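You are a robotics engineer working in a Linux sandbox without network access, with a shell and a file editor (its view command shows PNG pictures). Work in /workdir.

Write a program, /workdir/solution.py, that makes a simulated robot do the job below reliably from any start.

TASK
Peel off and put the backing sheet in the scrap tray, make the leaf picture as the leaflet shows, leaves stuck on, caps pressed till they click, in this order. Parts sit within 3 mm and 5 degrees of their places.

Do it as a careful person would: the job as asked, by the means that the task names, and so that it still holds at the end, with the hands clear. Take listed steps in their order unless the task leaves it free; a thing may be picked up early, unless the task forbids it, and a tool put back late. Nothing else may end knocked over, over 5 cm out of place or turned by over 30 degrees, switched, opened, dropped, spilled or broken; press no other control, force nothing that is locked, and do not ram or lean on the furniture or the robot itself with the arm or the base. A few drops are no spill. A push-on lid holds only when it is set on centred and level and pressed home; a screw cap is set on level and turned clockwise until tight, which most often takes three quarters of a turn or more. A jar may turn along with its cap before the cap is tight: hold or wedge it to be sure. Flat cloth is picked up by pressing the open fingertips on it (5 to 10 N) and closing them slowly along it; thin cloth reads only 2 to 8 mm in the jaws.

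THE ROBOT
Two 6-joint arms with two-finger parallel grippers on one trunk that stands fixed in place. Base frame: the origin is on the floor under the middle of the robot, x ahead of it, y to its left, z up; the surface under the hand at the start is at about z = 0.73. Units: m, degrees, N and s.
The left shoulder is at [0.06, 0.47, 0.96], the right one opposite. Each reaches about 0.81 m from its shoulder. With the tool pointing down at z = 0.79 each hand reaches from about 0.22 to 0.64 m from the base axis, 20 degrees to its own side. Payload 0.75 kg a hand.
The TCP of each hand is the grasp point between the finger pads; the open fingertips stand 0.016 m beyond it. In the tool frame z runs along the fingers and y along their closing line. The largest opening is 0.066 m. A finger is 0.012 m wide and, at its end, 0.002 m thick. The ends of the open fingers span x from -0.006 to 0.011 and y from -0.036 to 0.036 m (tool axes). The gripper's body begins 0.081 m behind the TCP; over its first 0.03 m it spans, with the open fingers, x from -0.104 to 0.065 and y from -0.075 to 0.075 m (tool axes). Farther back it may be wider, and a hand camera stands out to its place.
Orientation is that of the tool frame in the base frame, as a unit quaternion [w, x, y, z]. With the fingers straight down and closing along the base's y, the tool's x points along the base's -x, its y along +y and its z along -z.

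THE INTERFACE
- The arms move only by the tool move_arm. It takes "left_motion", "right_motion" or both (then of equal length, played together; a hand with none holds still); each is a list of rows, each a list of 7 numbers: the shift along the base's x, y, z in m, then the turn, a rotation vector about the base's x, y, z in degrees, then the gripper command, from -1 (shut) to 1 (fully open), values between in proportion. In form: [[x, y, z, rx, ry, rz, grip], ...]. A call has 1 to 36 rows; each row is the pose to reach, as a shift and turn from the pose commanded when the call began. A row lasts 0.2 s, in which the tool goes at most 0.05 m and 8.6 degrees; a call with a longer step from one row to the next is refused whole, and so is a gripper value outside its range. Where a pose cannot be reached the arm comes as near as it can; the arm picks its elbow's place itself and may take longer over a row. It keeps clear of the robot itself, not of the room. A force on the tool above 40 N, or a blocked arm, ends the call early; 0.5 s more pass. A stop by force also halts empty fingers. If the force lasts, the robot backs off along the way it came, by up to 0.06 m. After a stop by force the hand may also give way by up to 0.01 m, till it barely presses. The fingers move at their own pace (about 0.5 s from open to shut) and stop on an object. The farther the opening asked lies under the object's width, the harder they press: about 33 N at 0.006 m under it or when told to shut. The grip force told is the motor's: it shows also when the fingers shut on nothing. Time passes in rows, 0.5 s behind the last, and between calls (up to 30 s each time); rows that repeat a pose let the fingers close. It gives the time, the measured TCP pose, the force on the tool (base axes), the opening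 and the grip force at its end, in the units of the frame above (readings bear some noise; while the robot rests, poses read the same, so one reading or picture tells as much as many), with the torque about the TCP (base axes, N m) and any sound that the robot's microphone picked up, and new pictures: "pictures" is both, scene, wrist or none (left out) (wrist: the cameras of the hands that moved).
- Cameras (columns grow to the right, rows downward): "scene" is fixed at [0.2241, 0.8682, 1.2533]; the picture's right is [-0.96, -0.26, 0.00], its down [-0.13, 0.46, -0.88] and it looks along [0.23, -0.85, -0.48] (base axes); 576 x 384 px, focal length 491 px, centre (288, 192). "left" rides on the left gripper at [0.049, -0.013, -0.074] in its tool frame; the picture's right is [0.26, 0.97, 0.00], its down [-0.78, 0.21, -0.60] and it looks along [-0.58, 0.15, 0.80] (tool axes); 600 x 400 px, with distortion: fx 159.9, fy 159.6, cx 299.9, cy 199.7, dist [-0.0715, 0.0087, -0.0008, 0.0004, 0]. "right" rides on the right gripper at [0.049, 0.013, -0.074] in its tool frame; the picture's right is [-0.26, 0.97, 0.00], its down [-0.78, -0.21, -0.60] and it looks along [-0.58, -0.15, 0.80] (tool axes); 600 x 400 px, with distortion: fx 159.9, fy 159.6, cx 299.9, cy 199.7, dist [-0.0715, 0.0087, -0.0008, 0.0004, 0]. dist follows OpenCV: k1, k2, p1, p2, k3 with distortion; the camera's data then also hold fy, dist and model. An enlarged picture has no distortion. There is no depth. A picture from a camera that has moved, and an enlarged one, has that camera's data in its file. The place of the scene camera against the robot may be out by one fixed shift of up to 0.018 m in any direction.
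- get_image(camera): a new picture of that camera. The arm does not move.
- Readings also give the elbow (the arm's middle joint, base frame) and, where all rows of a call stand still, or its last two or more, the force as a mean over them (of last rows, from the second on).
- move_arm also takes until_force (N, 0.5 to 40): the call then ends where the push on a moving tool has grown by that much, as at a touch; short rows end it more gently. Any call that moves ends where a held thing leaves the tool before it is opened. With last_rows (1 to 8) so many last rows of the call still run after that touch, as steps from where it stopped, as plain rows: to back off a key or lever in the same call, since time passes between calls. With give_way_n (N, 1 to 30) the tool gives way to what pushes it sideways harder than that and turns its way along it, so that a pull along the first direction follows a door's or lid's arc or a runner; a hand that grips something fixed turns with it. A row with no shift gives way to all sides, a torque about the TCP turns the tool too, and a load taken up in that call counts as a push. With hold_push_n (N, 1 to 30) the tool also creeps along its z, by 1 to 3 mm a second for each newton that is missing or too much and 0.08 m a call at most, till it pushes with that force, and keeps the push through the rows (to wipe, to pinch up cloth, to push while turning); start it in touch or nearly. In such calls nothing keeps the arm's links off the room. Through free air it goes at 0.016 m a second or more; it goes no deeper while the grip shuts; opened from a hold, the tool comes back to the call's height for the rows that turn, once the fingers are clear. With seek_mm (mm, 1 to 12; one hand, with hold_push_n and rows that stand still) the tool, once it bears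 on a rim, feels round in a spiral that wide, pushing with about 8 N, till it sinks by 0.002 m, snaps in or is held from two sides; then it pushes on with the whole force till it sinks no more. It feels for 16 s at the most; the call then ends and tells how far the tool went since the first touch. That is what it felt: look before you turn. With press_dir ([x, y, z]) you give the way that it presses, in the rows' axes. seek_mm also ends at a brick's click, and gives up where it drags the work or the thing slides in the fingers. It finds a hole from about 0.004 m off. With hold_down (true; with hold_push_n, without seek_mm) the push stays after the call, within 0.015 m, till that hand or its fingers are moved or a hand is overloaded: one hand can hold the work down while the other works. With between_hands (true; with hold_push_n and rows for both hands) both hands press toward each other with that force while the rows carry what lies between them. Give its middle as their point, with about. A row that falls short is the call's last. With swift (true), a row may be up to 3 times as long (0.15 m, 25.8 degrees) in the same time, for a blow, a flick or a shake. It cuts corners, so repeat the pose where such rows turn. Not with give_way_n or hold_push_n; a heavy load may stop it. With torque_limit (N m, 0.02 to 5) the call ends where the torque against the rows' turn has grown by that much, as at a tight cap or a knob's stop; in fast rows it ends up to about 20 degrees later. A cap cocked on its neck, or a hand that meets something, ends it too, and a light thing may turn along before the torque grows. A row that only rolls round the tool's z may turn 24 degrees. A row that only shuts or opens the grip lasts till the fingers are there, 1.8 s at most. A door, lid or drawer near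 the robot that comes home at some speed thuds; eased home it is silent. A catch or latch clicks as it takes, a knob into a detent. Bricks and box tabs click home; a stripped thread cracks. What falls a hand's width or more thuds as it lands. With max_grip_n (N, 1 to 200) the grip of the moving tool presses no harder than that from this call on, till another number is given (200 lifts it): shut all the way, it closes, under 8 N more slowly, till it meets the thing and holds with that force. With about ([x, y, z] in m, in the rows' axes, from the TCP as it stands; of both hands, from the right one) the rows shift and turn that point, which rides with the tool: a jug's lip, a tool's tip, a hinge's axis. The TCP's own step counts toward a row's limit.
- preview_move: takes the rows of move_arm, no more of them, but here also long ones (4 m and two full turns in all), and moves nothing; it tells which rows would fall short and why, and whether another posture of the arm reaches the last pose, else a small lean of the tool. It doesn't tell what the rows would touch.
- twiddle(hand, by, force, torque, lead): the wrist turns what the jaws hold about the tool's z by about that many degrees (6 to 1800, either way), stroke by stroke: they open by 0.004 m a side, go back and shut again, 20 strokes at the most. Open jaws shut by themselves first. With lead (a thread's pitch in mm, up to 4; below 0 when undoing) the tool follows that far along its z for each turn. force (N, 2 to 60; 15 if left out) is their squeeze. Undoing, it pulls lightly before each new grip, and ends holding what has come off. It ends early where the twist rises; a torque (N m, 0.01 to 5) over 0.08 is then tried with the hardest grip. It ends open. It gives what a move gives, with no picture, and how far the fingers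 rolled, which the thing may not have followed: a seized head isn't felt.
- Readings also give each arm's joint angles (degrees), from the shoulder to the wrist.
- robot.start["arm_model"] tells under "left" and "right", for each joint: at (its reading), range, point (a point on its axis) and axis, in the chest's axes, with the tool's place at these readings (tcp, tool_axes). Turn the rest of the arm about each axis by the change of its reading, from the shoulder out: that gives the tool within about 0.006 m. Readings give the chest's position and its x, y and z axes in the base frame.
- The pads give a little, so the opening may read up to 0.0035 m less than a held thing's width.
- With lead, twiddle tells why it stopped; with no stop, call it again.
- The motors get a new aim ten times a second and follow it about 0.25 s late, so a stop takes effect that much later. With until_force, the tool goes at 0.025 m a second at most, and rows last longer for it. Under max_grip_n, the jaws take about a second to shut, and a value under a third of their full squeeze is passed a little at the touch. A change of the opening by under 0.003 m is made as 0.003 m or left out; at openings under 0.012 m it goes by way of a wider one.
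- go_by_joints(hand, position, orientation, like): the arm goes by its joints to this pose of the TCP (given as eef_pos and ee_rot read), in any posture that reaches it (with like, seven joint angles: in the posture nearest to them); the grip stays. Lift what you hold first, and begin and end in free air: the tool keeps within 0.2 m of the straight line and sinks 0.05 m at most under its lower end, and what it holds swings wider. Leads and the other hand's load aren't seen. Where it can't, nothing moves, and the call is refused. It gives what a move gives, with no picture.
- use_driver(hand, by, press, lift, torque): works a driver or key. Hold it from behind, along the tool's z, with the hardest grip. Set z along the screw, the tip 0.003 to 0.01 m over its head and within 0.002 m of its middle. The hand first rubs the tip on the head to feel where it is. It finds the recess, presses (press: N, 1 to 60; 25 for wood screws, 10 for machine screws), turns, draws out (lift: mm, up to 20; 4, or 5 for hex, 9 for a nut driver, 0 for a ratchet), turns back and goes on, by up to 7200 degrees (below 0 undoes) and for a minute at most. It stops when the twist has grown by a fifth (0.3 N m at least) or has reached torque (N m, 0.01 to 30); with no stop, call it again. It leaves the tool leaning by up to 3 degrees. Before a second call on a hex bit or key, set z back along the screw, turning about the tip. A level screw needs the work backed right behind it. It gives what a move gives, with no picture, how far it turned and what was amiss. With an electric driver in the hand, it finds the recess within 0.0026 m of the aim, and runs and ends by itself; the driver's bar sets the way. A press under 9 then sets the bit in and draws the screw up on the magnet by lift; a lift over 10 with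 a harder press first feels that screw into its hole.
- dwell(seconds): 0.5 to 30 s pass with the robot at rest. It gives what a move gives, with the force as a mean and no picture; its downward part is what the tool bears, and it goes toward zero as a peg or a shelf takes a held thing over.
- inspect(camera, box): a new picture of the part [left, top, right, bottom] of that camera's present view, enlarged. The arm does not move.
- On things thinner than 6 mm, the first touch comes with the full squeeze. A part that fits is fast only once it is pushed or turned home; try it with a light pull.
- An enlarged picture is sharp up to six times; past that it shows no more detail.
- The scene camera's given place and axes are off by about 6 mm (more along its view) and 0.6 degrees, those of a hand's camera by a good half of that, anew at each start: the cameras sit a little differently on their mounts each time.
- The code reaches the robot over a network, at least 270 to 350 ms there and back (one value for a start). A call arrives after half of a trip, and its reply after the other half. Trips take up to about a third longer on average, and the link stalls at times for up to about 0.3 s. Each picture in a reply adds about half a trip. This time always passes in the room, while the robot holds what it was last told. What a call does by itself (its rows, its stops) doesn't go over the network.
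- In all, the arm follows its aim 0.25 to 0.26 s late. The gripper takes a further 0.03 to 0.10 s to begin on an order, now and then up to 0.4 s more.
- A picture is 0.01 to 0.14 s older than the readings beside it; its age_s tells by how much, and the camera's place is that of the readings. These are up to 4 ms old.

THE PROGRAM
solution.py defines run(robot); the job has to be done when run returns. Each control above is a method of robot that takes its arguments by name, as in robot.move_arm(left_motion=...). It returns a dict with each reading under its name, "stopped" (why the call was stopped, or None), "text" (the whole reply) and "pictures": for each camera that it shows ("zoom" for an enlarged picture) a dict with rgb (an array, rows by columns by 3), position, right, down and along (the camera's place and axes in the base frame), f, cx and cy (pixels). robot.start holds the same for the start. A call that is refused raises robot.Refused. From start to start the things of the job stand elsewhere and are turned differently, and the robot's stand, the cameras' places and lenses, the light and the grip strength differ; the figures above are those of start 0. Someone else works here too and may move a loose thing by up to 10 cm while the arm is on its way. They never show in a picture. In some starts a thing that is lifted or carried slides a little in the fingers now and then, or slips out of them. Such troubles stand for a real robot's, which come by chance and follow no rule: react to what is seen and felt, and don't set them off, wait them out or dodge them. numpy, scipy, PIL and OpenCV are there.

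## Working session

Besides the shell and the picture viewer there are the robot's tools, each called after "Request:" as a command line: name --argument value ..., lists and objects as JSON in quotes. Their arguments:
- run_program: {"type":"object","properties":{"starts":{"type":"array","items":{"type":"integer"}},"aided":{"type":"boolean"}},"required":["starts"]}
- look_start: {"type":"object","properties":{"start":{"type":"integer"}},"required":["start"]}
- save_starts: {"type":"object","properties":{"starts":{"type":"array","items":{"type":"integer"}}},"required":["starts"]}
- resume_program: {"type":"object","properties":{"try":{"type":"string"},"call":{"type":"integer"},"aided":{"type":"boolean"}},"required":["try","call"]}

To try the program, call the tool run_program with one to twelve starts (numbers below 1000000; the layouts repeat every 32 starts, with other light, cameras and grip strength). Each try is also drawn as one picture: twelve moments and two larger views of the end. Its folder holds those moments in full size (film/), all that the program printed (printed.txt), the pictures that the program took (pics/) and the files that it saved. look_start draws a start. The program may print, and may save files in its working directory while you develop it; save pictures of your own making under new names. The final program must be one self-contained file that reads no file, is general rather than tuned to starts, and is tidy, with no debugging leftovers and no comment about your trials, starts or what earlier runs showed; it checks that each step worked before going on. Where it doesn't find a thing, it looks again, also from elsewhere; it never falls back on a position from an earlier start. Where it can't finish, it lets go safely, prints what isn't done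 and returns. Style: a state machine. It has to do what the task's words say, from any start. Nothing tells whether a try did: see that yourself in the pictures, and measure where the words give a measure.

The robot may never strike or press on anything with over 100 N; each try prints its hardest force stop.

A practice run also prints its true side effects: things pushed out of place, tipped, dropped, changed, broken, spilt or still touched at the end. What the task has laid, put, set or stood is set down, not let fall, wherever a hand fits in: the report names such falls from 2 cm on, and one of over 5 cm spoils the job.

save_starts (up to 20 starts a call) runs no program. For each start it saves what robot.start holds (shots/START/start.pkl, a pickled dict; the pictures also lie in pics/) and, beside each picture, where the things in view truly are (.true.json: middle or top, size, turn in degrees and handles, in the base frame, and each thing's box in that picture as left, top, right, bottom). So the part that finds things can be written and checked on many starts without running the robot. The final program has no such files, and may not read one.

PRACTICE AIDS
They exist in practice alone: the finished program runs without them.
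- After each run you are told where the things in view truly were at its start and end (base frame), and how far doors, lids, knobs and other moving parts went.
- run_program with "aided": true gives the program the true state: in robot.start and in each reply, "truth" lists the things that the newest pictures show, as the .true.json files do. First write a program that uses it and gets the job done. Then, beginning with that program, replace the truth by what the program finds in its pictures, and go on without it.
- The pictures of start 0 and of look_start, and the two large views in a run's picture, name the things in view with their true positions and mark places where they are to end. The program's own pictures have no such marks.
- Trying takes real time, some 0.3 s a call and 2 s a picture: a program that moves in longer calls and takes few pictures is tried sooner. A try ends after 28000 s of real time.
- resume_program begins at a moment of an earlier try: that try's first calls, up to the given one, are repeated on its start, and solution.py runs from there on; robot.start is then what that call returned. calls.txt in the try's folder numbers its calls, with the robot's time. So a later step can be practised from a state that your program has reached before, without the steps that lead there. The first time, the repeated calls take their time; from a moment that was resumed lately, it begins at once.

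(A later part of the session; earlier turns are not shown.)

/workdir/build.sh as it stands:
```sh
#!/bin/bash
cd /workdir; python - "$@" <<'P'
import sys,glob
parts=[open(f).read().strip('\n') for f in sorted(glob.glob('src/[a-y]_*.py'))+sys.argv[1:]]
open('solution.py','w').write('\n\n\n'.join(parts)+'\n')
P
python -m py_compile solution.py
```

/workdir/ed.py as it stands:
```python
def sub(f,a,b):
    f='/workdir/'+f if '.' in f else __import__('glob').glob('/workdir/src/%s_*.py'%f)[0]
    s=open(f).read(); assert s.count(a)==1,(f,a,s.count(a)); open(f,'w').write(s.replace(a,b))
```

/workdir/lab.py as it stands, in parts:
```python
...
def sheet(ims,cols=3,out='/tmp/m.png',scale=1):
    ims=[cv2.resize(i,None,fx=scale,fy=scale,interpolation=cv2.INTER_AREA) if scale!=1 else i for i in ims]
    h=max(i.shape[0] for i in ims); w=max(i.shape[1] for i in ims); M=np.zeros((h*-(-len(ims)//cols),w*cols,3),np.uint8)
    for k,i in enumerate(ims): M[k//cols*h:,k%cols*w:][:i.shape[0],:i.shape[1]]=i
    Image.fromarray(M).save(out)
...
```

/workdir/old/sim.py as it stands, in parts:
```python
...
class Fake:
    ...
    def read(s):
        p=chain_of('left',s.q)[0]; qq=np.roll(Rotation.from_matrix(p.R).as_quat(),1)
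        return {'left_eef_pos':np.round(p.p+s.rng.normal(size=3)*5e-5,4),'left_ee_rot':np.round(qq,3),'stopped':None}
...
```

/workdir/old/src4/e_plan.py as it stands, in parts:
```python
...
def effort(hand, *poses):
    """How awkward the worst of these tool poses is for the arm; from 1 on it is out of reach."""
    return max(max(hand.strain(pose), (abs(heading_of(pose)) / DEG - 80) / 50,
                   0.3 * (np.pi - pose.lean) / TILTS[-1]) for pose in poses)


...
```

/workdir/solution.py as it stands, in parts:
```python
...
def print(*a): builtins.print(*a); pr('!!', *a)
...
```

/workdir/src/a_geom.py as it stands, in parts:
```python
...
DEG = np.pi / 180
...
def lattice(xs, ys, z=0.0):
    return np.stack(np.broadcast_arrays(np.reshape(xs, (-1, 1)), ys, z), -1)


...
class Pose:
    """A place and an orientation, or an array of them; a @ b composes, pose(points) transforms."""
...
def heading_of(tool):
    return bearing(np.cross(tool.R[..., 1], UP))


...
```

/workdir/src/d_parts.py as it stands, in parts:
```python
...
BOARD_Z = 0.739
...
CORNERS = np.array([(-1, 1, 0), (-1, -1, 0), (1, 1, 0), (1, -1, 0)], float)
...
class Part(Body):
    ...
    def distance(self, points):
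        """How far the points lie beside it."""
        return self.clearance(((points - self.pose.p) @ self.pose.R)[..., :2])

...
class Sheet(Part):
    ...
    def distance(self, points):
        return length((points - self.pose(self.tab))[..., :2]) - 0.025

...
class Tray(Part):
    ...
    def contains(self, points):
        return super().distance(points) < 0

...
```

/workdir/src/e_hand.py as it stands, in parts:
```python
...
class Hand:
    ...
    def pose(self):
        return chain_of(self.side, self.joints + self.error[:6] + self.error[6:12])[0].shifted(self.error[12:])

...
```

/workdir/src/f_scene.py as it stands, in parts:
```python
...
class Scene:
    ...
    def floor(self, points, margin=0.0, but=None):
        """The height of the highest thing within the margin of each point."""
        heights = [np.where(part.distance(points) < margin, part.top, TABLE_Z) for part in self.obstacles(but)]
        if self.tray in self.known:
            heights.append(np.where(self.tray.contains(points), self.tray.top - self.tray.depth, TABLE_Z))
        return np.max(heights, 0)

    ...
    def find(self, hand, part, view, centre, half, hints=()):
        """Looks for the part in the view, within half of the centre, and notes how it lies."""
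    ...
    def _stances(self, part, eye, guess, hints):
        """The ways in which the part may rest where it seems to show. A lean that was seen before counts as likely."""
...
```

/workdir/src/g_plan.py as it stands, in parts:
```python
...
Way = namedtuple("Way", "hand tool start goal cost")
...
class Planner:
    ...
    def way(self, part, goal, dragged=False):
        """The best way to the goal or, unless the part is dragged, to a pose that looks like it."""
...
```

```bash
cd /workdir; head -60 runs/048_start160/out.txt | cut -c1-200; grep -n '!!' runs/048_start160/out.txt
```

```text
resumed 231.1 231.1
LAY_LEAF c154 tNone 
      look 1 l [ 0.1  0.2  0.6 -0.2  0.3 -0.2] mat0.91/81 pan0.81/244 ora0.61/55 pur0.57/150 fra0.86/535 cap0.83/50 scr0.72/33 red0.68/103 
      nofind green leaf  0.6s
      look 3 l [-1.1  0.3 -0.3  0.2  0.2 -0.2] mat0.94/98 pan0.83/235 ora0.63/108 pur0.68/127 fra0.89/514 cap0.83/46 scr0.79/72 red0.65/80 
    find green leaf 0.48/102 [-134.   94.   10.] y-7 l13 0.7s
  REACH_FOR c160 t239.8 green leaf left cost 0.16 tilt 19>6 head 6>76 to [-162.  264.    5.] y63 l0
      look 5 l [-0.4 -0.9 -0.1  0.   0.  -0.4] mat0.85/45 pan0.85/130 fra0.80/89 cap0.92/33 red0.59/37 gre0.33/206 
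    find green leaf 0.35/108 [-134.   93.   10.] y-6 l14 0.3s
      look 7 l [ 0.3  0.   0.1  0.  -0.1 -0.1] mat0.84/31 pan0.81/122 fra0.80/112 red0.47/48 gre0.31/204 
      look 9 l [ 0.1  0.6 -0.6 -0.   0.   0. ] pan0.71/98 pin0.78/25 fra0.82/101 red0.53/34 gre0.31/203 
    picked gap 0.0563 [ 0.4  1.3 -0.5 -0.2 -0.2 -0. ]
      look 11 l [ 0.6  0.2  0.7 -0.3 -0.3  0.2] fra0.87/103 cap0.70/32 cap0.90/26 gre0.73/91 H[-0.1 -0.8 -1.3  0.8 -6.2 -0.6]
      look 13 l [-0.6 -0.4  0.3 -0.2  0.1 -0.1] fra0.92/47 cap0.82/40 gre0.74/93 H[ 0.  -1.3 -1.   1.  -6.  -0.4]
      SLOW settle
        start [-0.3  0.3 -2.5  0.5  0.6 -0. ] joints [-20.5  26.4 118.3  -1.1  34.3 -94.8]
        nudge miss [-0.7  0.5 -1.2  0.6  0.6 -0.1] want [ 0. 10.  0.  2. -4.  0.] got [ 0.  2. -0. -1. -3.  0.] sag [  8.   7.   1. -13. -11.  23.] F [-2.7, 1.3, 5.9]
        nudge miss [-0.8  0.6 -1.   0.6  0.6 -0. ] want [-1.  8.  0.  3.  0. -1.] got [-0.  0. -0. -0. -0.  1.] sag [  8.   7.   1. -12. -11.  23.] F [-1.7, 1.1, 8.3]
        nudge miss [-0.9  0.4 -0.9  0.1  0.7 -0.1] want [0. 8. 0. 2. 2. 0.] got [ -3.   1.  -1.   9.   2. -11.] sag [  9.   8.   2. -15. -11.  26.] F [-7.3, 2.0, 8.9]
        nudge miss [-1.   0.4 -0.9  0.1  0.7 -0. ] want [ 0.  7.  0. -0.  3.  0.] got [ 0.  0. -0. -0.  0.  1.] sag [  9.   8.   2. -15. -10.  26.] F [-3.3, 0.4, 9.6]
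        nudge miss [-1.1  0.4 -0.9  0.1  0.7 -0. ] want [ 0.  7.  0. -0.  3.  0.] got [ 0.  0. -0. -0.  0.  0.] sag [  9.   8.   2. -15. -10.  26.] F [-1.7, 1.0, 9.5]
        nudge miss [-1.1  0.3 -0.9  0.1  0.7 -0. ] want [0. 7. 0. 0. 3. 0.] got [ 0. -0.  0. -0. -0.  0.] sag [  9.   9.   2. -15.  -9.  26.] F [1.1, -0.7, 10.3]
        nudge miss [-1.1  0.3 -0.8  0.   0.5  0.1] want [0. 7. 0. 0. 3. 0.] got [-0.  1. -2.  0.  4.  1.] sag [  9.   9.   3. -15. -10.  25.] F [-5.0, 1.9, 9.4]
        nudge miss [-1.   0.3 -0.8  0.   0.5  0.1] want [ 0.  7.  0.  0.  3. -1.] got [-0. -0.  0.  0. -0. -0.] sag [  9.  10.   3. -15.  -9.  25.] F [-1.8, 0.1, 9.6]
        nudge miss [-1.   0.3 -0.8  0.   0.5  0.1] want [ 0.  7.  0. -0.  3. -1.] got [0. 0. 0. 0. 0. 0.] sag [  9.  10.   3. -15.  -8.  25.] F [-0.8, 0.4, 10.4]
        nudge miss [-1.   0.3 -0.8  0.   0.5  0.1] want [ 0.  7.  0. -0.  3. -1.] got [0. 0. 0. 0. 0. 0.] sag [  9.  10.   3. -15.  -8.  24.] F [-1.5, 1.0, 11.7]
        nudge miss [-1.1  0.2 -0.7 -0.2  0.6 -0.3] want [ 0.  7.  0. -0.  3. -1.] got [-1.  0. -0.  3.  0. -7.] sag [  9.  11.   3. -16.  -7.  26.] F [-5.3, 1.8, 11.4]
        nudge miss [-1.1  0.2 -0.7 -0.2  0.6 -0.3] want [ 0.  7.  0. -2.  3.  3.] got [0. 0. 0. 0. 0. 0.] sag [  9.  11.   3. -16.  -7.  27.] F [-1.7, -0.5, 11.9]
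      look 15 l [-0.8  0.4  0.1  0.1  0.2  0. ] fra0.88/104 cap0.69/92 
    find green leaf 0.73/108 [-161.  265.    5.] y63 l0 0.2s
  REACH_FOR c203 t293.6 green leaf left cost 0.54 tilt 36>36 head 76>-13 to [ 3. -4. 12.] y-26 l0
      look 17 l [ 0.5 -0.6  0.4  0.  -0.4  0.1] fra0.81/154 cap0.70/62 cap0.89/44 gre0.67/189 
    find green leaf 0.72/98 [-161.  265.    5.] y62 l0 0.3s
      look 19 l [ 0.4 -0.5 -0.3 -0.1 -0.3  0.1] fra0.81/82 cap0.64/51 gre0.64/173 
      look 21 l [-0.  -0.   0.  -0.1 -0.1 -0. ] fra0.86/45 cap0.67/72 gre0.57/166 
    picked gap 0.0563 [ 0.2  0.8 -0.1 -0.1 -0.6  0.2]
      look 23 l [-0.3  0.9 -1.7  0.4  0.2 -0.1] mat0.96/56 pan0.88/84 fra0.82/145 scr0.28/26 red0.59/75 gre0.62/77 H[-0.4 -0.6 -0.4  0.4 -0.2 -0.7]
      look 25 l [ 0.2  0.1 -0.1  0.1 -0.   0. ] mat0.96/80 pan0.84/75 fra0.83/112 red0.60/78 gre0.59/76 H[-0.3 -0.7 -0.6  0.5 -0.1 -0.7]
      look 27 l [ 0.4  0.1  0.2 -0.  -0.1  0.1] mat0.97/59 pan0.84/111 pin0.62/33 fra0.83/145 red0.68/69 gre0.65/181 
    placed green leaf 0.16 [-0.5  0.2 -0.1]
     press 12 [ 0.9 -1.2  1.2 -0.6 -0.3 -0.2] [-5.3, 5.3, 15.3]
      look 29 l [ 0.  -0.7  0.2 -0.1 -0.1 -0.2] mat0.97/62 pan0.90/121 pin0.61/37 fra0.84/153 scr0.41/28 red0.62/75 gre0.64/179 
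    placed green leaf 0.21 [-0.6  0.3 -0. ]
LAY_LEAF c257 t362.1 
  REACH_FOR c257 t362.1 orange leaf left cost 0.32 tilt 30>30 head -39>-8 to [-77.  80.  12.] y39 l0
      look 31 l [ 0.5 -0.5 -0.6 -0.2 -0.1 -0.1] mat0.40/42 pan0.87/85 ora0.70/193 pur0.66/108 scr0.61/88 bac0.69/54 red0.61/49 gre0.55/30 
    find orange leaf 0.71/104 [-169. -136.   13.] y8 l0 0.3s
      look 33 l [-0.7 -0.  -0.6  0.1  0.2 -0.1] pan0.64/45 pur0.58/80 scr0.56/121 bac0.69/55 red0.42/42 ora0.69/189 
      look 35 l [-0.3  0.  -0.6 -0.   0.2  0.1] pur0.57/61 scr0.74/90 bac0.75/37 red0.31/42 ora0.72/179 
    picked gap 0.0518 [-0.5  0.4 -0.4 -0.1 -0.1  0.4]
      look 37 l [ 0.6  0.6  0.5 -0.1 -0.   0.2] mat0.97/82 pan0.90/150 fra0.80/205 red0.73/73 ora0.51/80 H[ 0.2 -0.2 -0.1 -0.   0.1  0.1]
      look 39 l [ 0.2  0.1 -0.2 -0.   0.   0. ] mat0.96/33 pan0.88/116 fra0.81/124 red0.50/95 ora0.68/81 H[ 0.2 -0.3 -0.3  0.  -0.   0.1]
      look 41 l [ 0.2  0.1  0.4  0.1 -0.1 -0.1] mat0.97/47 pan0.91/118 fra0.80/175 red0.70/41 ora0.67/191 
    placed orange leaf 0.18 [0.5 0.3 0. ]
     press 12 [-0.5 -0.2  0.9 -0.1 -0.1 -0.4] [-2.3, 1.8, 16.0]
      look 43 l [-0.1  0.2  0.1  0.   0.1  0. ] mat0.97/49 pan0.92/125 fra0.81/184 red0.72/44 ora0.67/192 
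    placed orange leaf 0.18 [ 0.4  0.4 -0.1]
LAY_LEAF c306 t425.4 
  REACH_FOR c306 t425.4 purple leaf left cost 0.12 tilt 12>12 head -19>-35 to [-79.  -2.  12.] y-36 l0
      look 45 l [ 0.9 -0.3 -0.1 -0.2 -0.1  0.1] mat0.91/67 pan0.78/122 pur0.60/176 fra0.76/112 scr0.84/38 gre0.66/35 
184:!! Setback: the left hand doesn't get where it should
207:!! The leaf picture is finished.
```

```bash
cd /workdir; awk 'length>120{print FILENAME": "FNR": "length": "$0}' src/*.py; ./build.sh; python -m pyflakes solution.py 2>&1 | head; python - <<'P'
import re,collections
s=open('/workdir/solution.py').read()
c=collections.Counter(re.findall(r'[A-Za-z_]\w*',s))
print([n for n in set(re.findall(r'def (\w+)',s))|set(re.findall(r'^([A-Z_]+) =',s,re.M))|set(re.findall(r'self\.(\w+)',s)) if c[n]<2])
P
sed -n 172,190p runs/048_start160/out.txt | cut -c1-170
```

```text
src/e_hand.py: 87: 125:         return np.max([abs(twist) / 1500, (shoulder - 52) / 16, (55 - elbow) / 27, (elbow - 140) / 25, (abs(roll) - 40) / 40,
src/f_scene.py: 186: 123:             trials = [partial(self._fit_stance, part, close, *stance) for stance in self._stances(part, eye, guess, hints)]
src/g_plan.py: 55: 124:         return points[(scene.floor(points, room, part) < BOARD_Z + 0.0005) & (scene.board.distance(points) < -room + 0.002)]
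src/g_plan.py: 88: 123:             options.append((effort[heading, first] + turns[best], Way(hand, tool, cap.pose, goal, effort[heading, first])))
src/g_plan.py: 110: 125:         for shift in lattice(np.arange(-0.06, 0.001, 0.02), np.arange(-0.16, 0.161, 0.04), scene.panel.thick).reshape(-1, 3):
src/i_job.py: 106: 122:         if not (scene.find(worker.hand, tray, wide, floor.p, 0.15) and scene.find(worker.hand, sheet, wide, floor.p, 0.15)
python3.13: No module named pyflakes
['__len__', '__call__', '__sub__', '__matmul__']
        nudge miss [ 3.1  4.1  0.3 -0.3  0.3  0.2] want [-6.  0.  0. -4.  0.  0.] got [-10.   2.  -4.  -0.   2.  -2.] sag [-10.  -1.   0.   3.   1.  -5.] F [-2.2, 2.7, 2.
        nudge miss [ 3.1  4.1  0.3 -0.3  0.2  0.2] want [ 6.  0.  0. -4.  0.  3.] got [ 0.  0. -1. -2.  1.  1.] sag [-8. -1.  1.  3.  1. -4.] F [-10.5, 12.6, 2.7]
        nudge miss [ 3.1  4.2  0.4 -0.3  0.2  0.2] want [ 6.  0.  0. -3.  0.  3.] got [-0.  0. -0. -0.  0. -0.] sag [-6. -2.  1.  2.  1. -4.] F [-1.4, 1.5, 3.1]
        nudge miss [ 3.   4.2  0.4 -0.3  0.2  0.2] want [ 6.  0.  0. -3.  0.  3.] got [ 0.  0. -0. -0.  0.  0.] sag [-5. -2.  1.  1.  1. -3.] F [-0.8, -0.6, 5.1]
        nudge miss [ 2.9  4.3  0.4 -0.2  0.2  0.2] want [ 6.  0.  0. -3.  0.  3.] got [ 0. -0.  1. -1. -2.  0.] sag [-3. -1.  1.  0.  1. -2.] F [3.8, -5.7, 4.3]
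        nudge miss [ 2.8  4.3  0.4 -0.2  0.2  0.1] want [ 6.  0.  0. -3.  0.  3.] got [ 0.  0. -1.  0.  0. -1.] sag [-1. -2.  1. -0.  1. -1.] F [1.9, -3.7, 3.6]
        nudge miss [ 2.7  4.3  0.4 -0.1  0.2  0.1] want [ 6.  0.  0. -4.  0.  4.] got [ 0. -0.  1. -1. -2.  0.] sag [ 1. -1.  0. -1.  2.  1.] F [-2.1, -1.3, 3.9]
        nudge miss [ 2.5  4.3  0.5 -0.   0.2  0.3] want [ 6.  0.  0. -3.  0.  4.] got [ 1. -0.  1. -1. -2.  2.] sag [ 2. -1.  0. -2.  2.  1.] F [0.6, -2.3, 3.5]
        nudge miss [2.3 4.4 0.6 0.1 0.2 0.3] want [5. 0. 0. 0. 3. 0.] got [ 0. -0.  1. -1. -1.  1.] sag [ 3. -1. -0. -1.  3.  1.] F [7.7, -10.5, 4.2]
        nudge miss [ 2.4  2.5  0.3 -0.1 -0.3  0. ] want [5. 0. 0. 0. 4. 1.] got [ 2.  0. -2. -4.  7.  3.] sag [ 4. -1.  1.  0.  2.  0.] F [-2.3, -0.1, 1.3]
        nudge miss [ 2.4  2.5  0.4  0.  -0.3  0. ] want [3. 0. 0. 3. 0. 0.] got [ 0. -1.  2. -1. -2.  0.] sag [ 5. -1.  0.  1.  3.  0.] F [-4.7, 3.0, 2.8]
        nudge miss [ 2.3  2.5  0.4  0.  -0.3  0. ] want [3. 0. 0. 4. 0. 0.] got [ 0.  0. -0. -0.  0.  0.] sag [ 6. -1.  0.  2.  3.  0.] F [-7.9, 4.9, 3.9]
!! Setback: the left hand doesn't get where it should
  BACK_OFF c721 t954.2 
CENTRE_PANEL c723 t957.4 
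      look 160 l [-0.4 -0.   0.2 -0.1 -0.   0. ] mat0.96/211 scr0.85/116 bac0.90/87 red0.67/115 gre0.76/138 ora0.60/181 pur0.62/170 fra0.92/172 cap0.69/27 
  REACH_FOR c727 t961.5 frame left cost 0.47 tilt 36>36 head -3>-3 to [ 0.  1. 14.] y0 l0
      look 162 l [ 0.1 -0.3 -0.5 -0.1 -0.1  0.1] scr0.43/79 bac0.99/48 red0.56/56 gre0.45/72 ora0.62/189 pur0.58/181 fra0.81/138 cap0.72/44 
      look 164 l [ 0.2  0.4 -0.3  0.1 -0.   0.2] scr0.45/38 ora0.41/184 pur0.44/181 fra0.80/96 
```

```bash
cd /workdir; python - <<'P'
from ed import sub
sub('e', '''        return np.max([abs(twist) / 1500, (shoulder - 52) / 16, (55 - elbow) / 27, (elbow - 140) / 25, (abs(roll) - 40) / 40,
                       (25 - pitch) / 13, (pitch - 100) / 20, (abs(twist) - 135) / 30, (0.04 - room) / 0.03,
                       (abs(heading_of(tools)) / DEG - 85) / 45], 0) + 30 * np.maximum(beyond, 0)
''', '''        limits = [(shoulder - 52) / 16, (55 - elbow) / 27, (elbow - 140) / 25, (abs(roll) - 40) / 40,
                  (25 - pitch) / 13, (pitch - 100) / 20, abs(twist) / 1500, (abs(twist) - 135) / 30,
                  (0.04 - room) / 0.03, (abs(heading_of(tools)) / DEG - 85) / 45]
        return np.max(limits, 0) + 30 * np.maximum(beyond, 0)
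''')
sub('f', '''            trials = [partial(self._fit_stance, part, close, *stance) for stance in self._stances(part, eye, guess, hints)]
''', '''            stances = self._stances(part, eye, guess, hints)
            trials = [partial(self._fit_stance, part, close, *stance) for stance in stances]
''')
sub('g', '''        return points[(scene.floor(points, room, part) < BOARD_Z + 0.0005) & (scene.board.distance(points) < -room + 0.002)]
''', '''        bare = scene.floor(points, room, part) < BOARD_Z + 0.0005
        return points[bare & (scene.board.distance(points) < -room + 0.002)]
''')
sub('g', '''            options.append((effort[heading, first] + turns[best], Way(hand, tool, cap.pose, goal, effort[heading, first])))
''', '''            way = Way(hand, tool, cap.pose, goal, effort[heading, first])
            options.append((way.cost + turns[best], way))
''')
sub('g', '''        for shift in lattice(np.arange(-0.06, 0.001, 0.02), np.arange(-0.16, 0.161, 0.04), scene.panel.thick).reshape(-1, 3):
            goal = scene.mat.pose @ Pose(shift)
''', '''        for x, y in product(np.arange(-0.06, 0.001, 0.02), np.arange(-0.16, 0.161, 0.04)):
            goal = scene.mat.pose @ Pose((x, y, scene.panel.thick))
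''')
sub('i', '''        if not (scene.find(worker.hand, tray, wide, floor.p, 0.15) and scene.find(worker.hand, sheet, wide, floor.p, 0.15)
                and tray.contains(sheet.pose(CORNERS * sheet.half)).all()):
''', '''        seen = all(scene.find(worker.hand, part, wide, floor.p, 0.15) for part in (tray, sheet))
        if not seen or not tray.contains(sheet.pose(CORNERS * sheet.half)).all():
''')
P
awk 'length>120{print FILENAME": "FNR}' src/*.py; ./build.sh dbg.py; python t2.py 4 8
```

```text
4 [0.51 0.07] peel22/0.63 -10 SL[-40  40] l6/0.08 l24/0.25 l18/0.18 l0/0.05 | l0/0.03 | UP:l-30/0.10>108 UP:l-30/0.10>18 UP:r-6/0.15>64 UP:r42/0.11>18 l6/0.04 l-12/0.11 r-18/0.23 SL[-60 -40] r30/0.27 back l18/0.19 7s
8 [ 0.56 -0.03] SL[-40 -40] peel-5/0.16 -10 r36/0.89 r36/0.60 r24/0.23 r6/0.08 | SSL[-50  50] l24/0.55 | l0/0.00 r6/0.04 l36/0.33 r36/0.58 SL[-40   0] back r36/0.79 3s
```

Request:
run_program --starts '[161,162,163,165,167,171,174,175,176,177,178,179]'

```text
start 161: the program ran to its end; ended at 1027 s after 799 calls; force stops 0; side effects: none; picture: runs/049_start161/film.png
truly, at the start (base frame, m): backing sheet middle [0.51, 0.022, 0.761], turned -90.0 degrees; scrap tray top [0.51, -0.223, 0.743], turned -90.0 degrees; inked leaf middle [0.34, 0.067, 0.75], turned -102.0 degrees; inked leaf middle [0.34, 0.157, 0.75], turned -75.0 degrees; inked leaf middle [0.34, -0.113, 0.75], turned -82.0 degrees; inked leaf middle [0.34, -0.023, 0.75], turned -110.0 degrees; window frame middle [0.51, 0.272, 0.743], turned -88.0 degrees; corner cap middle [0.296, 0.395, 0.736], turned 39.0 degrees; corner cap middle [0.282, 0.346, 0.745], turned 40.0 degrees; corner cap middle [0.282, -0.037, 0.745], turned -29.0 degrees; corner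 cap middle [0.386, -0.296, 0.745], turned 148.0 degrees; scrap tray middle [0.51, -0.223, 0.749], turned -90.0 degrees; picture work board middle [0.45, 0.022, 0.738], turned -90.0 degrees; foil panel middle [0.51, 0.022, 0.751], turned -90.0 degrees; leaf picture leaflet middle [0.759, -0.03, 0.863], turned -96.0 degrees
truly, at the end (base frame, m): backing sheet middle [0.507, -0.225, 0.758], turned -90.0 degrees; scrap tray top [0.51, -0.223, 0.743], turned -90.0 degrees; inked leaf middle [0.551, 0.062, 0.749], turned -65.0 degrees; inked leaf middle [0.549, -0.019, 0.749], turned -116.0 degrees; inked leaf middle [0.47, 0.064, 0.749], turned -50.0 degrees; inked leaf middle [0.468, -0.018, 0.749], turned -125.0 degrees; window frame middle [0.51, 0.022, 0.75], turned -91.0 degrees; corner cap middle [0.593, 0.104, 0.76], turned -79.0 degrees; corner cap middle [0.427, 0.106, 0.76], turned 18.0 degrees; corner cap middle [0.425, -0.06, 0.76], turned -27.0 degrees; corner cap middle [0.591, -0.062, 0.76], turned -121.0 degrees; leaf pane middle [0.446, 0.508, 0.739], turned 0.0 degrees; leaf pane middle [0.444, 0.592, 0.739], turned -94.0 degrees; leaf pane middle [0.552, 0.496, 0.739], turned 144.0 degrees; leaf pane middle [0.545, 0.574, 0.739], turned 38.0 degrees; scrap tray middle [0.51, -0.223, 0.749], turned -90.0 degrees
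Setback: the purple leaf lies off its place
The leaf picture is finished.

start 162: the program ran to its end; ended at 1028 s after 746 calls; force stops 0; side effects: none; picture: runs/049_start162/film.png
truly, at the start (base frame, m): backing sheet middle [0.56, 0.072, 0.761], turned -90.0 degrees; scrap tray top [0.56, -0.173, 0.743], turned -90.0 degrees; inked leaf middle [0.39, 0.117, 0.75], turned -102.0 degrees; inked leaf middle [0.39, 0.207, 0.75], turned -75.0 degrees; inked leaf middle [0.39, -0.063, 0.75], turned -82.0 degrees; inked leaf middle [0.39, 0.027, 0.75], turned -110.0 degrees; window frame middle [0.56, 0.322, 0.743], turned -88.0 degrees; corner cap middle [0.363, 0.292, 0.745], turned -104.0 degrees; corner cap middle [0.373, 0.41, 0.745], turned 92.0 degrees; corner cap middle [0.377, -0.257, 0.745], turned 76.0 degrees; corner cap middle [0.473, -0.299, 0.736], turned -132.0 degrees; scrap tray middle [0.56, -0.173, 0.749], turned -90.0 degrees; picture work board middle [0.5, 0.072, 0.738], turned -90.0 degrees; foil panel middle [0.56, 0.072, 0.751], turned -90.0 degrees
truly, at the end (base frame, m): backing sheet middle [0.557, -0.174, 0.758], turned -90.0 degrees; scrap tray top [0.56, -0.173, 0.743], turned -90.0 degrees; inked leaf middle [0.601, 0.112, 0.749], turned -65.0 degrees; inked leaf middle [0.6, 0.03, 0.749], turned -115.0 degrees; inked leaf middle [0.519, 0.112, 0.749], turned -50.0 degrees; inked leaf middle [0.519, 0.031, 0.749], turned -124.0 degrees; window frame middle [0.561, 0.07, 0.75], turned -90.0 degrees; corner cap middle [0.643, -0.012, 0.76], turned -175.0 degrees; corner cap middle [0.477, 0.154, 0.76], turned 63.0 degrees; corner cap middle [0.477, -0.012, 0.76], turned 166.0 degrees;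 corner cap middle [0.643, 0.154, 0.76], turned -132.0 degrees
The leaf picture is finished.

start 163: the program ran to its end; ended at 927 s after 702 calls; force stops 0; side effects: none; picture: runs/049_start163/film.png
truly, at the start (base frame, m): backing sheet middle [0.56, 0.122, 0.761], turned -90.0 degrees; scrap tray top [0.56, -0.123, 0.743], turned -90.0 degrees; inked leaf middle [0.39, 0.167, 0.75], turned -102.0 degrees; inked leaf middle [0.39, 0.257, 0.75], turned -75.0 degrees; inked leaf middle [0.39, -0.013, 0.75], turned -82.0 degrees; inked leaf middle [0.39, 0.077, 0.75], turned -110.0 degrees; window frame middle [0.56, 0.372, 0.743], turned -88.0 degrees; corner cap middle [0.369, 0.362, 0.745], turned -157.0 degrees; corner cap middle [0.316, 0.242, 0.736], turned 105.0 degrees; corner cap middle [0.36, -0.163, 0.745], turned 176.0 degrees; corner cap middle [0.391, -0.088, 0.745], turned 12.0 degrees; scrap tray middle [0.56, -0.123, 0.749], turned -90.0 degrees; picture work board middle [0.5, 0.122, 0.738], turned -90.0 degrees; foil panel middle [0.56, 0.122, 0.751], turned -90.0 degrees
truly, at the end (base frame, m): backing sheet middle [0.559, -0.124, 0.758], turned -90.0 degrees; scrap tray top [0.56, -0.123, 0.743], turned -90.0 degrees; inked leaf middle [0.6, 0.163, 0.749], turned -65.0 degrees; inked leaf middle [0.6, 0.081, 0.749], turned -115.0 degrees; inked leaf middle [0.518, 0.163, 0.749], turned -50.0 degrees; inked leaf middle [0.519, 0.081, 0.749], turned -125.0 degrees; window frame middle [0.56, 0.121, 0.75], turned -90.0 degrees; corner cap middle [0.476, 0.205, 0.76], turned -169.0 degrees; corner cap middle [0.642, 0.205, 0.76], turned 83.0 degrees; corner cap middle [0.477, 0.039, 0.76], turned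 -150.0 degrees; corner cap middle [0.643, 0.039, 0.76], turned -2.0 degrees; leaf pane middle [0.602, 0.596, 0.739], turned 144.0 degrees
The leaf picture is finished.

start 165: the program ran to its end; ended at 1214 s after 875 calls; force stops 0; side effects: none; picture: runs/049_start165/film.png
truly, at the start (base frame, m): backing sheet middle [0.51, 0.022, 0.761], turned -90.0 degrees; scrap tray top [0.51, -0.223, 0.743], turned -90.0 degrees; inked leaf middle [0.34, 0.067, 0.75], turned -102.0 degrees; inked leaf middle [0.34, 0.157, 0.75], turned -75.0 degrees; inked leaf middle [0.34, -0.113, 0.75], turned -82.0 degrees; inked leaf middle [0.34, -0.023, 0.75], turned -110.0 degrees; window frame middle [0.51, 0.272, 0.743], turned -88.0 degrees; corner cap middle [0.315, 0.363, 0.745], turned -166.0 degrees; corner cap middle [0.279, 0.134, 0.745], turned 58.0 degrees; corner cap middle [0.289, -0.213, 0.745], turned 159.0 degrees; corner cap middle [0.286, -0.334, 0.745], turned 2.0 degrees; scrap tray middle [0.51, -0.223, 0.749], turned -90.0 degrees; picture work board middle [0.45, 0.022, 0.738], turned -90.0 degrees; foil panel middle [0.51, 0.022, 0.751], turned -90.0 degrees
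truly, at the end (base frame, m): backing sheet middle [0.507, -0.225, 0.758], turned -90.0 degrees; scrap tray top [0.51, -0.223, 0.743], turned -90.0 degrees; inked leaf middle [0.553, 0.063, 0.749], turned -65.0 degrees; inked leaf middle [0.552, -0.018, 0.749], turned -115.0 degrees; inked leaf middle [0.47, 0.063, 0.749], turned -50.0 degrees; inked leaf middle [0.47, -0.018, 0.749], turned -125.0 degrees; window frame middle [0.511, 0.022, 0.75], turned -90.0 degrees; corner cap middle [0.594, 0.105, 0.76], turned 114.0 degrees; corner cap middle [0.428, 0.105, 0.76], turned 58.0 degrees; corner cap middle [0.429, -0.061, 0.76], turned 166.0 degrees; corner cap middle [0.595, -0.061, 0.76], turned 98.0 degrees; leaf pane middle [0.446, 0.508, 0.739], turned 0.0 degrees; scrap tray middle [0.51, -0.223, 0.749], turned -90.0 degrees
Setback: the orange leaf has shifted in the fingers
Setback: the purple leaf lies off its place
The leaf picture is finished.

start 167: the program ran to its end; ended at 883 s after 632 calls; force stops 0; side effects: none; picture: runs/049_start167/film.png
truly, at the start (base frame, m): backing sheet middle [0.51, 0.022, 0.761], turned -90.0 degrees; scrap tray top [0.51, -0.223, 0.743], turned -90.0 degrees; inked leaf middle [0.34, 0.067, 0.75], turned -102.0 degrees; inked leaf middle [0.34, 0.157, 0.75], turned -75.0 degrees; inked leaf middle [0.34, -0.113, 0.75], turned -82.0 degrees; inked leaf middle [0.34, -0.023, 0.75], turned -110.0 degrees; window frame middle [0.51, 0.272, 0.743], turned -88.0 degrees; corner cap middle [0.315, 0.395, 0.736], turned -39.0 degrees; corner cap middle [0.334, 0.357, 0.745], turned -173.0 degrees; corner cap middle [0.304, -0.311, 0.745], turned -128.0 degrees; corner cap middle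 [0.305, -0.232, 0.745], turned 47.0 degrees; scrap tray middle [0.51, -0.223, 0.749], turned -90.0 degrees; picture work board middle [0.45, 0.022, 0.738], turned -90.0 degrees; foil panel middle [0.51, 0.022, 0.751], turned -90.0 degrees; leaf pane middle [0.446, 0.508, 0.739], turned 0.0 degrees; leaf pane middle [0.551, 0.497, 0.739], turned 144.0 degrees
truly, at the end (base frame, m): backing sheet middle [0.51, -0.225, 0.758], turned -90.0 degrees; scrap tray top [0.51, -0.223, 0.743], turned -90.0 degrees; inked leaf middle [0.551, 0.065, 0.749], turned -65.0 degrees; inked leaf middle [0.55, -0.018, 0.749], turned -115.0 degrees; inked leaf middle [0.468, 0.064, 0.749], turned -51.0 degrees; inked leaf middle [0.469, -0.018, 0.749], turned -125.0 degrees; window frame middle [0.511, 0.023, 0.75], turned -90.0 degrees; corner cap middle [0.594, 0.106, 0.76], turned 11.0 degrees; corner cap middle [0.428, 0.107, 0.76], turned 165.0 degrees; corner cap middle [0.427, -0.059, 0.76], turned 172.0 degrees; corner cap middle [0.593, -0.06, 0.76], turned 126.0 degrees; leaf pane middle [0.551, 0.497, 0.739], turned 144.0 degrees; scrap tray middle [0.51, -0.223, 0.749], turned -90.0 degrees
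The leaf picture is finished.

start 171: the program ran to its end; ended at 912 s after 652 calls; force stops 0; side effects: none; picture: runs/049_start171/film.png
truly, at the start (base frame, m): backing sheet middle [0.46, 0.122, 0.761], turned -90.0 degrees; scrap tray top [0.46, -0.123, 0.743], turned -90.0 degrees; inked leaf middle [0.29, 0.167, 0.75], turned -102.0 degrees; inked leaf middle [0.29, 0.257, 0.75], turned -75.0 degrees; inked leaf middle [0.29, -0.013, 0.75], turned -82.0 degrees; inked leaf middle [0.29, 0.077, 0.75], turned -110.0 degrees; window frame middle [0.46, 0.372, 0.743], turned -88.0 degrees; corner cap middle [0.299, 0.362, 0.745], turned -139.0 degrees; corner cap middle [0.284, 0.322, 0.745], turned 150.0 degrees; corner cap middle [0.226, 0.123, 0.745], turned -169.0 degrees; corner cap middle [0.267, -0.125, 0.745], turned 145.0 degrees; picture work board middle [0.4, 0.122, 0.738], turned -90.0 degrees; scrap tray middle [0.46, -0.123, 0.749], turned -90.0 degrees; foil panel middle [0.46, 0.122, 0.751], turned -90.0 degrees; leaf pane middle [0.396, 0.608, 0.739], turned 0.0 degrees; leaf pane middle [0.501, 0.597, 0.739], turned 144.0 degrees
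truly, at the end (base frame, m): backing sheet middle [0.459, -0.123, 0.758], turned -90.0 degrees; scrap tray top [0.46, -0.123, 0.743], turned -90.0 degrees; inked leaf middle [0.501, 0.163, 0.749], turned -66.0 degrees; inked leaf middle [0.5, 0.081, 0.749], turned -115.0 degrees; inked leaf middle [0.419, 0.161, 0.749], turned -50.0 degrees; inked leaf middle [0.419, 0.081, 0.749], turned -124.0 degrees; window frame middle [0.461, 0.121, 0.75], turned -90.0 degrees; corner cap middle [0.543, 0.038, 0.76], turned -146.0 degrees; corner cap middle [0.377, 0.204, 0.76], turned 142.0 degrees; corner cap middle [0.543, 0.204, 0.76], turned -106.0 degrees; corner cap middle [0.377, 0.038, 0.76], turned 137.0 degrees; leaf pane middle [0.396, 0.608, 0.739], turned 0.0 degrees; leaf pane middle [0.501, 0.597, 0.739], turned 144.0 degrees; leaf pane middle [0.393, 0.692, 0.739], turned -94.0 degrees; leaf pane middle [0.494, 0.674, 0.739], turned 38.0 degrees; picture work board middle [0.4, 0.122, 0.738], turned -90.0 degrees
Setback: the green leaf has shifted in the fingers
The leaf picture is finished.

start 174: the program ran to its end; ended at 1067 s after 777 calls; force stops 0; side effects: none; picture: runs/049_start174/film.png
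truly, at the start (base frame, m): backing sheet middle [0.51, 0.072, 0.761], turned -90.0 degrees; scrap tray top [0.51, -0.173, 0.743], turned -90.0 degrees; inked leaf middle [0.34, 0.117, 0.75], turned -102.0 degrees; inked leaf middle [0.34, 0.207, 0.75], turned -75.0 degrees; inked leaf middle [0.34, -0.063, 0.75], turned -82.0 degrees; inked leaf middle [0.34, 0.027, 0.75], turned -110.0 degrees; window frame middle [0.51, 0.322, 0.743], turned -88.0 degrees; corner cap middle [0.291, 0.43, 0.745], turned 54.0 degrees; corner cap middle [0.263, -0.003, 0.736], turned -175.0 degrees; corner cap middle [0.303, -0.193, 0.745], turned 167.0 degrees; corner cap middle [0.325, -0.231, 0.745], turned -2.0 degrees; picture work board middle [0.45, 0.072, 0.738], turned -90.0 degrees; foil panel middle [0.51, 0.072, 0.751], turned -90.0 degrees; scrap tray middle [0.51, -0.173, 0.749], turned -90.0 degrees
truly, at the end (base frame, m): backing sheet middle [0.508, -0.176, 0.758], turned -90.0 degrees; scrap tray top [0.51, -0.173, 0.743], turned -90.0 degrees; inked leaf middle [0.551, 0.114, 0.749], turned -65.0 degrees; inked leaf middle [0.55, 0.032, 0.749], turned -114.0 degrees; inked leaf middle [0.468, 0.113, 0.749], turned -50.0 degrees; inked leaf middle [0.468, 0.032, 0.749], turned -125.0 degrees; window frame middle [0.51, 0.073, 0.75], turned -90.0 degrees; corner cap middle [0.426, 0.155, 0.76], turned 26.0 degrees; corner cap middle [0.592, 0.156, 0.76], turned -143.0 degrees; corner cap middle [0.427, -0.011, 0.76], turned -152.0 degrees; corner cap middle [0.593, -0.01, 0.76], turned 80.0 degrees; leaf pane middle [0.446, 0.558, 0.739], turned 0.0 degrees; leaf pane middle [0.552, 0.546, 0.739], turned 144.0 degrees; leaf pane middle [0.545, 0.624,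 0.739], turned 38.0 degrees; scrap tray middle [0.51, -0.173, 0.749], turned -90.0 degrees
Setback: the panel doesn't show where it was
The leaf picture is finished.

start 175: the program ran to its end; ended at 1055 s after 794 calls; force stops 0; side effects: none; picture: runs/049_start175/film.png
truly, at the start (base frame, m): backing sheet middle [0.61, 0.122, 0.761], turned -90.0 degrees; scrap tray top [0.61, -0.123, 0.743], turned -90.0 degrees; inked leaf middle [0.44, 0.167, 0.75], turned -102.0 degrees; inked leaf middle [0.44, 0.257, 0.75], turned -75.0 degrees; inked leaf middle [0.44, -0.013, 0.75], turned -82.0 degrees; inked leaf middle [0.44, 0.077, 0.75], turned -110.0 degrees; window frame middle [0.61, 0.372, 0.743], turned -88.0 degrees; corner cap middle [0.363, 0.181, 0.736], turned -44.0 degrees; corner cap middle [0.366, 0.145, 0.736], turned -150.0 degrees; corner cap middle [0.377, -0.023, 0.745], turned 126.0 degrees; corner cap middle [0.456, -0.182, 0.745], turned 11.0 degrees; picture work board middle [0.55, 0.122, 0.738], turned -90.0 degrees; foil panel middle [0.61, 0.122, 0.751], turned -90.0 degrees; scrap tray middle [0.61, -0.123, 0.749], turned -90.0 degrees
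truly, at the end (base frame, m): backing sheet middle [0.608, -0.127, 0.758], turned -90.0 degrees; scrap tray top [0.61, -0.123, 0.743], turned -90.0 degrees; inked leaf middle [0.652, 0.164, 0.749], turned -65.0 degrees; inked leaf middle [0.651, 0.083, 0.749], turned -115.0 degrees; inked leaf middle [0.569, 0.165, 0.749], turned -50.0 degrees; inked leaf middle [0.569, 0.083, 0.749], turned -125.0 degrees; window frame middle [0.611, 0.123, 0.75], turned -90.0 degrees; corner cap middle [0.528, 0.207, 0.76], turned -67.0 degrees; corner cap middle [0.694, 0.207, 0.76], turned -173.0 degrees; corner cap middle [0.694, 0.041, 0.76], turned 131.0 degrees; corner cap middle [0.528, 0.041, 0.76], turned 77.0 degrees
Setback: the purple leaf lies off its place
The leaf picture is finished.

start 176: the program ran to its end; ended at 989 s after 720 calls; force stops 0; side effects: none; picture: runs/049_start176/film.png
truly, at the start (base frame, m): backing sheet middle [0.51, 0.022, 0.761], turned -90.0 degrees; scrap tray top [0.51, -0.223, 0.743], turned -90.0 degrees; inked leaf middle [0.34, 0.067, 0.75], turned -102.0 degrees; inked leaf middle [0.34, 0.157, 0.75], turned -75.0 degrees; inked leaf middle [0.34, -0.113, 0.75], turned -82.0 degrees; inked leaf middle [0.34, -0.023, 0.75], turned -110.0 degrees; window frame middle [0.51, 0.272, 0.743], turned -88.0 degrees; corner cap middle [0.357, 0.346, 0.745], turned 83.0 degrees; corner cap middle [0.287, 0.227, 0.745], turned 123.0 degrees; corner cap middle [0.313, -0.281, 0.745], turned 88.0 degrees; corner cap middle [0.278, -0.125, 0.745], turned 32.0 degrees; picture work board middle [0.45, 0.022, 0.738], turned -90.0 degrees; foil panel middle [0.51, 0.022, 0.751], turned -90.0 degrees;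 scrap tray middle [0.51, -0.223, 0.749], turned -90.0 degrees; leaf pane middle [0.446, 0.508, 0.739], turned 0.0 degrees
truly, at the end (base frame, m): backing sheet middle [0.508, -0.225, 0.758], turned -90.0 degrees; scrap tray top [0.51, -0.223, 0.743], turned -90.0 degrees; inked leaf middle [0.552, 0.062, 0.749], turned -65.0 degrees; inked leaf middle [0.55, -0.02, 0.749], turned -115.0 degrees; inked leaf middle [0.469, 0.063, 0.749], turned -52.0 degrees; inked leaf middle [0.468, -0.019, 0.749], turned -125.0 degrees; window frame middle [0.51, 0.022, 0.75], turned -91.0 degrees; corner cap middle [0.593, 0.104, 0.76], turned -13.0 degrees; corner cap middle [0.427, 0.105, 0.76], turned 129.0 degrees; corner cap middle [0.593, -0.062, 0.76], turned 155.0 degrees; corner cap middle [0.427, -0.061, 0.76], turned 38.0 degrees; leaf pane middle [0.446, 0.508, 0.739], turned 0.0 degrees; leaf pane middle [0.444, 0.592, 0.739], turned -94.0 degrees; leaf pane middle [0.552, 0.496, 0.739], turned 144.0 degrees; leaf pane middle [0.545, 0.574, 0.739], turned 38.0 degrees; scrap tray middle [0.51, -0.223, 0.749], turned -90.0 degrees
Setback: the cap isn't where it was
The leaf picture is finished.

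start 177: the program ran to its end; ended at 962 s after 731 calls; force stops 0; side effects: none; picture: runs/049_start177/film.png
truly, at the start (base frame, m): backing sheet middle [0.51, -0.028, 0.761], turned -90.0 degrees; scrap tray top [0.51, -0.273, 0.743], turned -90.0 degrees; inked leaf middle [0.34, 0.017, 0.75], turned -102.0 degrees; inked leaf middle [0.34, 0.107, 0.75], turned -75.0 degrees; inked leaf middle [0.34, -0.163, 0.75], turned -82.0 degrees; inked leaf middle [0.34, -0.073, 0.75], turned -110.0 degrees; window frame middle [0.51, 0.222, 0.743], turned -88.0 degrees; corner cap middle [0.295, 0.258, 0.745], turned 123.0 degrees; corner cap middle [0.282, 0.072, 0.745], turned -109.0 degrees; corner cap middle [0.304, -0.24, 0.745], turned 110.0 degrees; corner cap middle [0.301, -0.329, 0.745], turned 17.0 degrees; picture work board middle [0.45, -0.028, 0.738], turned -90.0 degrees; foil panel middle [0.51, -0.028, 0.751], turned -90.0 degrees; scrap tray middle [0.51, -0.273, 0.749], turned -90.0 degrees
truly, at the end (base frame, m): backing sheet middle [0.509, -0.274, 0.758], turned -90.0 degrees; scrap tray top [0.51, -0.273, 0.743], turned -90.0 degrees; inked leaf middle [0.552, 0.011, 0.749], turned -65.0 degrees; inked leaf middle [0.55, -0.071, 0.749], turned -115.0 degrees; inked leaf middle [0.468, 0.011, 0.749], turned -50.0 degrees; inked leaf middle [0.469, -0.069, 0.749], turned -125.0 degrees; window frame middle [0.511, -0.028, 0.75], turned -90.0 degrees; corner cap middle [0.593, 0.054, 0.76], turned 40.0 degrees; corner cap middle [0.427, 0.055, 0.76], turned -112.0 degrees; corner cap middle [0.593, -0.112, 0.76], turned -168.0 degrees; corner cap middle [0.427, -0.111, 0.76], turned 25.0 degrees; leaf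 pane middle [0.446, 0.458, 0.739], turned 0.0 degrees; leaf pane middle [0.443, 0.542, 0.739], turned -94.0 degrees; scrap tray middle [0.51, -0.273, 0.749], turned -90.0 degrees; leaf pane middle [0.551, 0.447, 0.739], turned 144.0 degrees; leaf pane middle [0.545, 0.524, 0.739], turned 38.0 degrees
Setback: the right hand doesn't get where it should
The leaf picture is finished.

start 178: the program ran to its end; ended at 905 s after 685 calls; force stops 0; side effects: none; picture: runs/049_start178/film.png
truly, at the start (base frame, m): backing sheet middle [0.51, 0.022, 0.761], turned -90.0 degrees; scrap tray top [0.51, -0.223, 0.743], turned -90.0 degrees; inked leaf middle [0.34, 0.067, 0.75], turned -102.0 degrees; inked leaf middle [0.34, 0.157, 0.75], turned -75.0 degrees; inked leaf middle [0.34, -0.113, 0.75], turned -82.0 degrees; inked leaf middle [0.34, -0.023, 0.75], turned -110.0 degrees; window frame middle [0.51, 0.272, 0.743], turned -88.0 degrees; corner cap middle [0.349, 0.361, 0.745], turned -67.0 degrees; corner cap middle [0.388, 0.318, 0.745], turned 60.0 degrees; corner cap middle [0.376, -0.246, 0.745], turned -161.0 degrees; corner cap middle [0.294, -0.203, 0.745], turned -114.0 degrees; picture work board middle [0.45, 0.022, 0.738], turned -90.0 degrees; foil panel middle [0.51, 0.022, 0.751], turned -90.0 degrees; scrap tray middle [0.51, -0.223, 0.749], turned -90.0 degrees; leaf pane middle [0.446, 0.508, 0.739], turned 0.0 degrees; leaf picture leaflet middle [0.758, -0.068, 0.863], turned -93.0 degrees
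truly, at the end (base frame, m): backing sheet middle [0.51, -0.224, 0.758], turned -90.0 degrees; scrap tray top [0.51, -0.223, 0.743], turned -90.0 degrees; inked leaf middle [0.551, 0.063, 0.749], turned -65.0 degrees; inked leaf middle [0.549, -0.019, 0.749], turned -115.0 degrees; inked leaf middle [0.469, 0.063, 0.749], turned -50.0 degrees; inked leaf middle [0.468, -0.018, 0.749], turned -125.0 degrees; window frame middle [0.51, 0.022, 0.75], turned -90.0 degrees; corner cap middle [0.427, 0.106, 0.76], turned -93.0 degrees; corner cap middle [0.593, 0.105, 0.76], turned 118.0 degrees; corner cap middle [0.592, -0.061, 0.76], turned -77.0 degrees; corner cap middle [0.426, -0.06, 0.76], turned -119.0 degrees; scrap tray middle [0.51, -0.223, 0.749], turned -90.0 degrees
Setback: the orange leaf lies off its place
The leaf picture is finished.

start 179: the program ran to its end; ended at 910 s after 696 calls; force stops 0; side effects: none; picture: runs/049_start179/film.png
truly, at the start (base frame, m): backing sheet middle [0.51, 0.022, 0.761], turned -90.0 degrees; scrap tray top [0.51, -0.223, 0.743], turned -90.0 degrees; inked leaf middle [0.34, 0.067, 0.75], turned -102.0 degrees; inked leaf middle [0.34, 0.157, 0.75], turned -75.0 degrees; inked leaf middle [0.34, -0.113, 0.75], turned -82.0 degrees; inked leaf middle [0.34, -0.023, 0.75], turned -110.0 degrees; window frame middle [0.51, 0.272, 0.743], turned -88.0 degrees; corner cap middle [0.281, 0.103, 0.745], turned 92.0 degrees; corner cap middle [0.277, 0.04, 0.745], turned -130.0 degrees; corner cap middle [0.353, -0.352, 0.736], turned -13.0 degrees; corner cap middle [0.261, -0.024, 0.736], turned -166.0 degrees; picture work board middle [0.45, 0.022, 0.738], turned -90.0 degrees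; foil panel middle [0.51, 0.022, 0.751], turned -90.0 degrees; scrap tray middle [0.51, -0.223, 0.749], turned -90.0 degrees
truly, at the end (base frame, m): backing sheet middle [0.508, -0.225, 0.758], turned -89.0 degrees; scrap tray top [0.51, -0.223, 0.743], turned -90.0 degrees; inked leaf middle [0.55, 0.062, 0.749], turned -65.0 degrees; inked leaf middle [0.55, -0.02, 0.749], turned -116.0 degrees; inked leaf middle [0.469, 0.062, 0.749], turned -50.0 degrees; inked leaf middle [0.468, -0.02, 0.749], turned -125.0 degrees; window frame middle [0.51, 0.021, 0.75], turned -90.0 degrees; corner cap middle [0.427, 0.104, 0.76], turned 92.0 degrees; corner cap middle [0.593, -0.062, 0.76], turned 180.0 degrees; corner cap middle [0.427, -0.062, 0.76], turned 46.0 degrees; corner cap middle [0.593, 0.104, 0.76], turned -70.0 degrees; leaf pane middle [0.446, 0.508, 0.739], turned 0.0 degrees; leaf pane middle [0.444, 0.592, 0.739], turned -94.0 degrees; leaf pane middle [0.552, 0.496, 0.739], turned 144.0 degrees; leaf pane middle [0.545, 0.574, 0.739], turned 38.0 degrees; scrap tray middle [0.51, -0.223, 0.749], turned -90.0 degrees
The leaf picture is finished.
```

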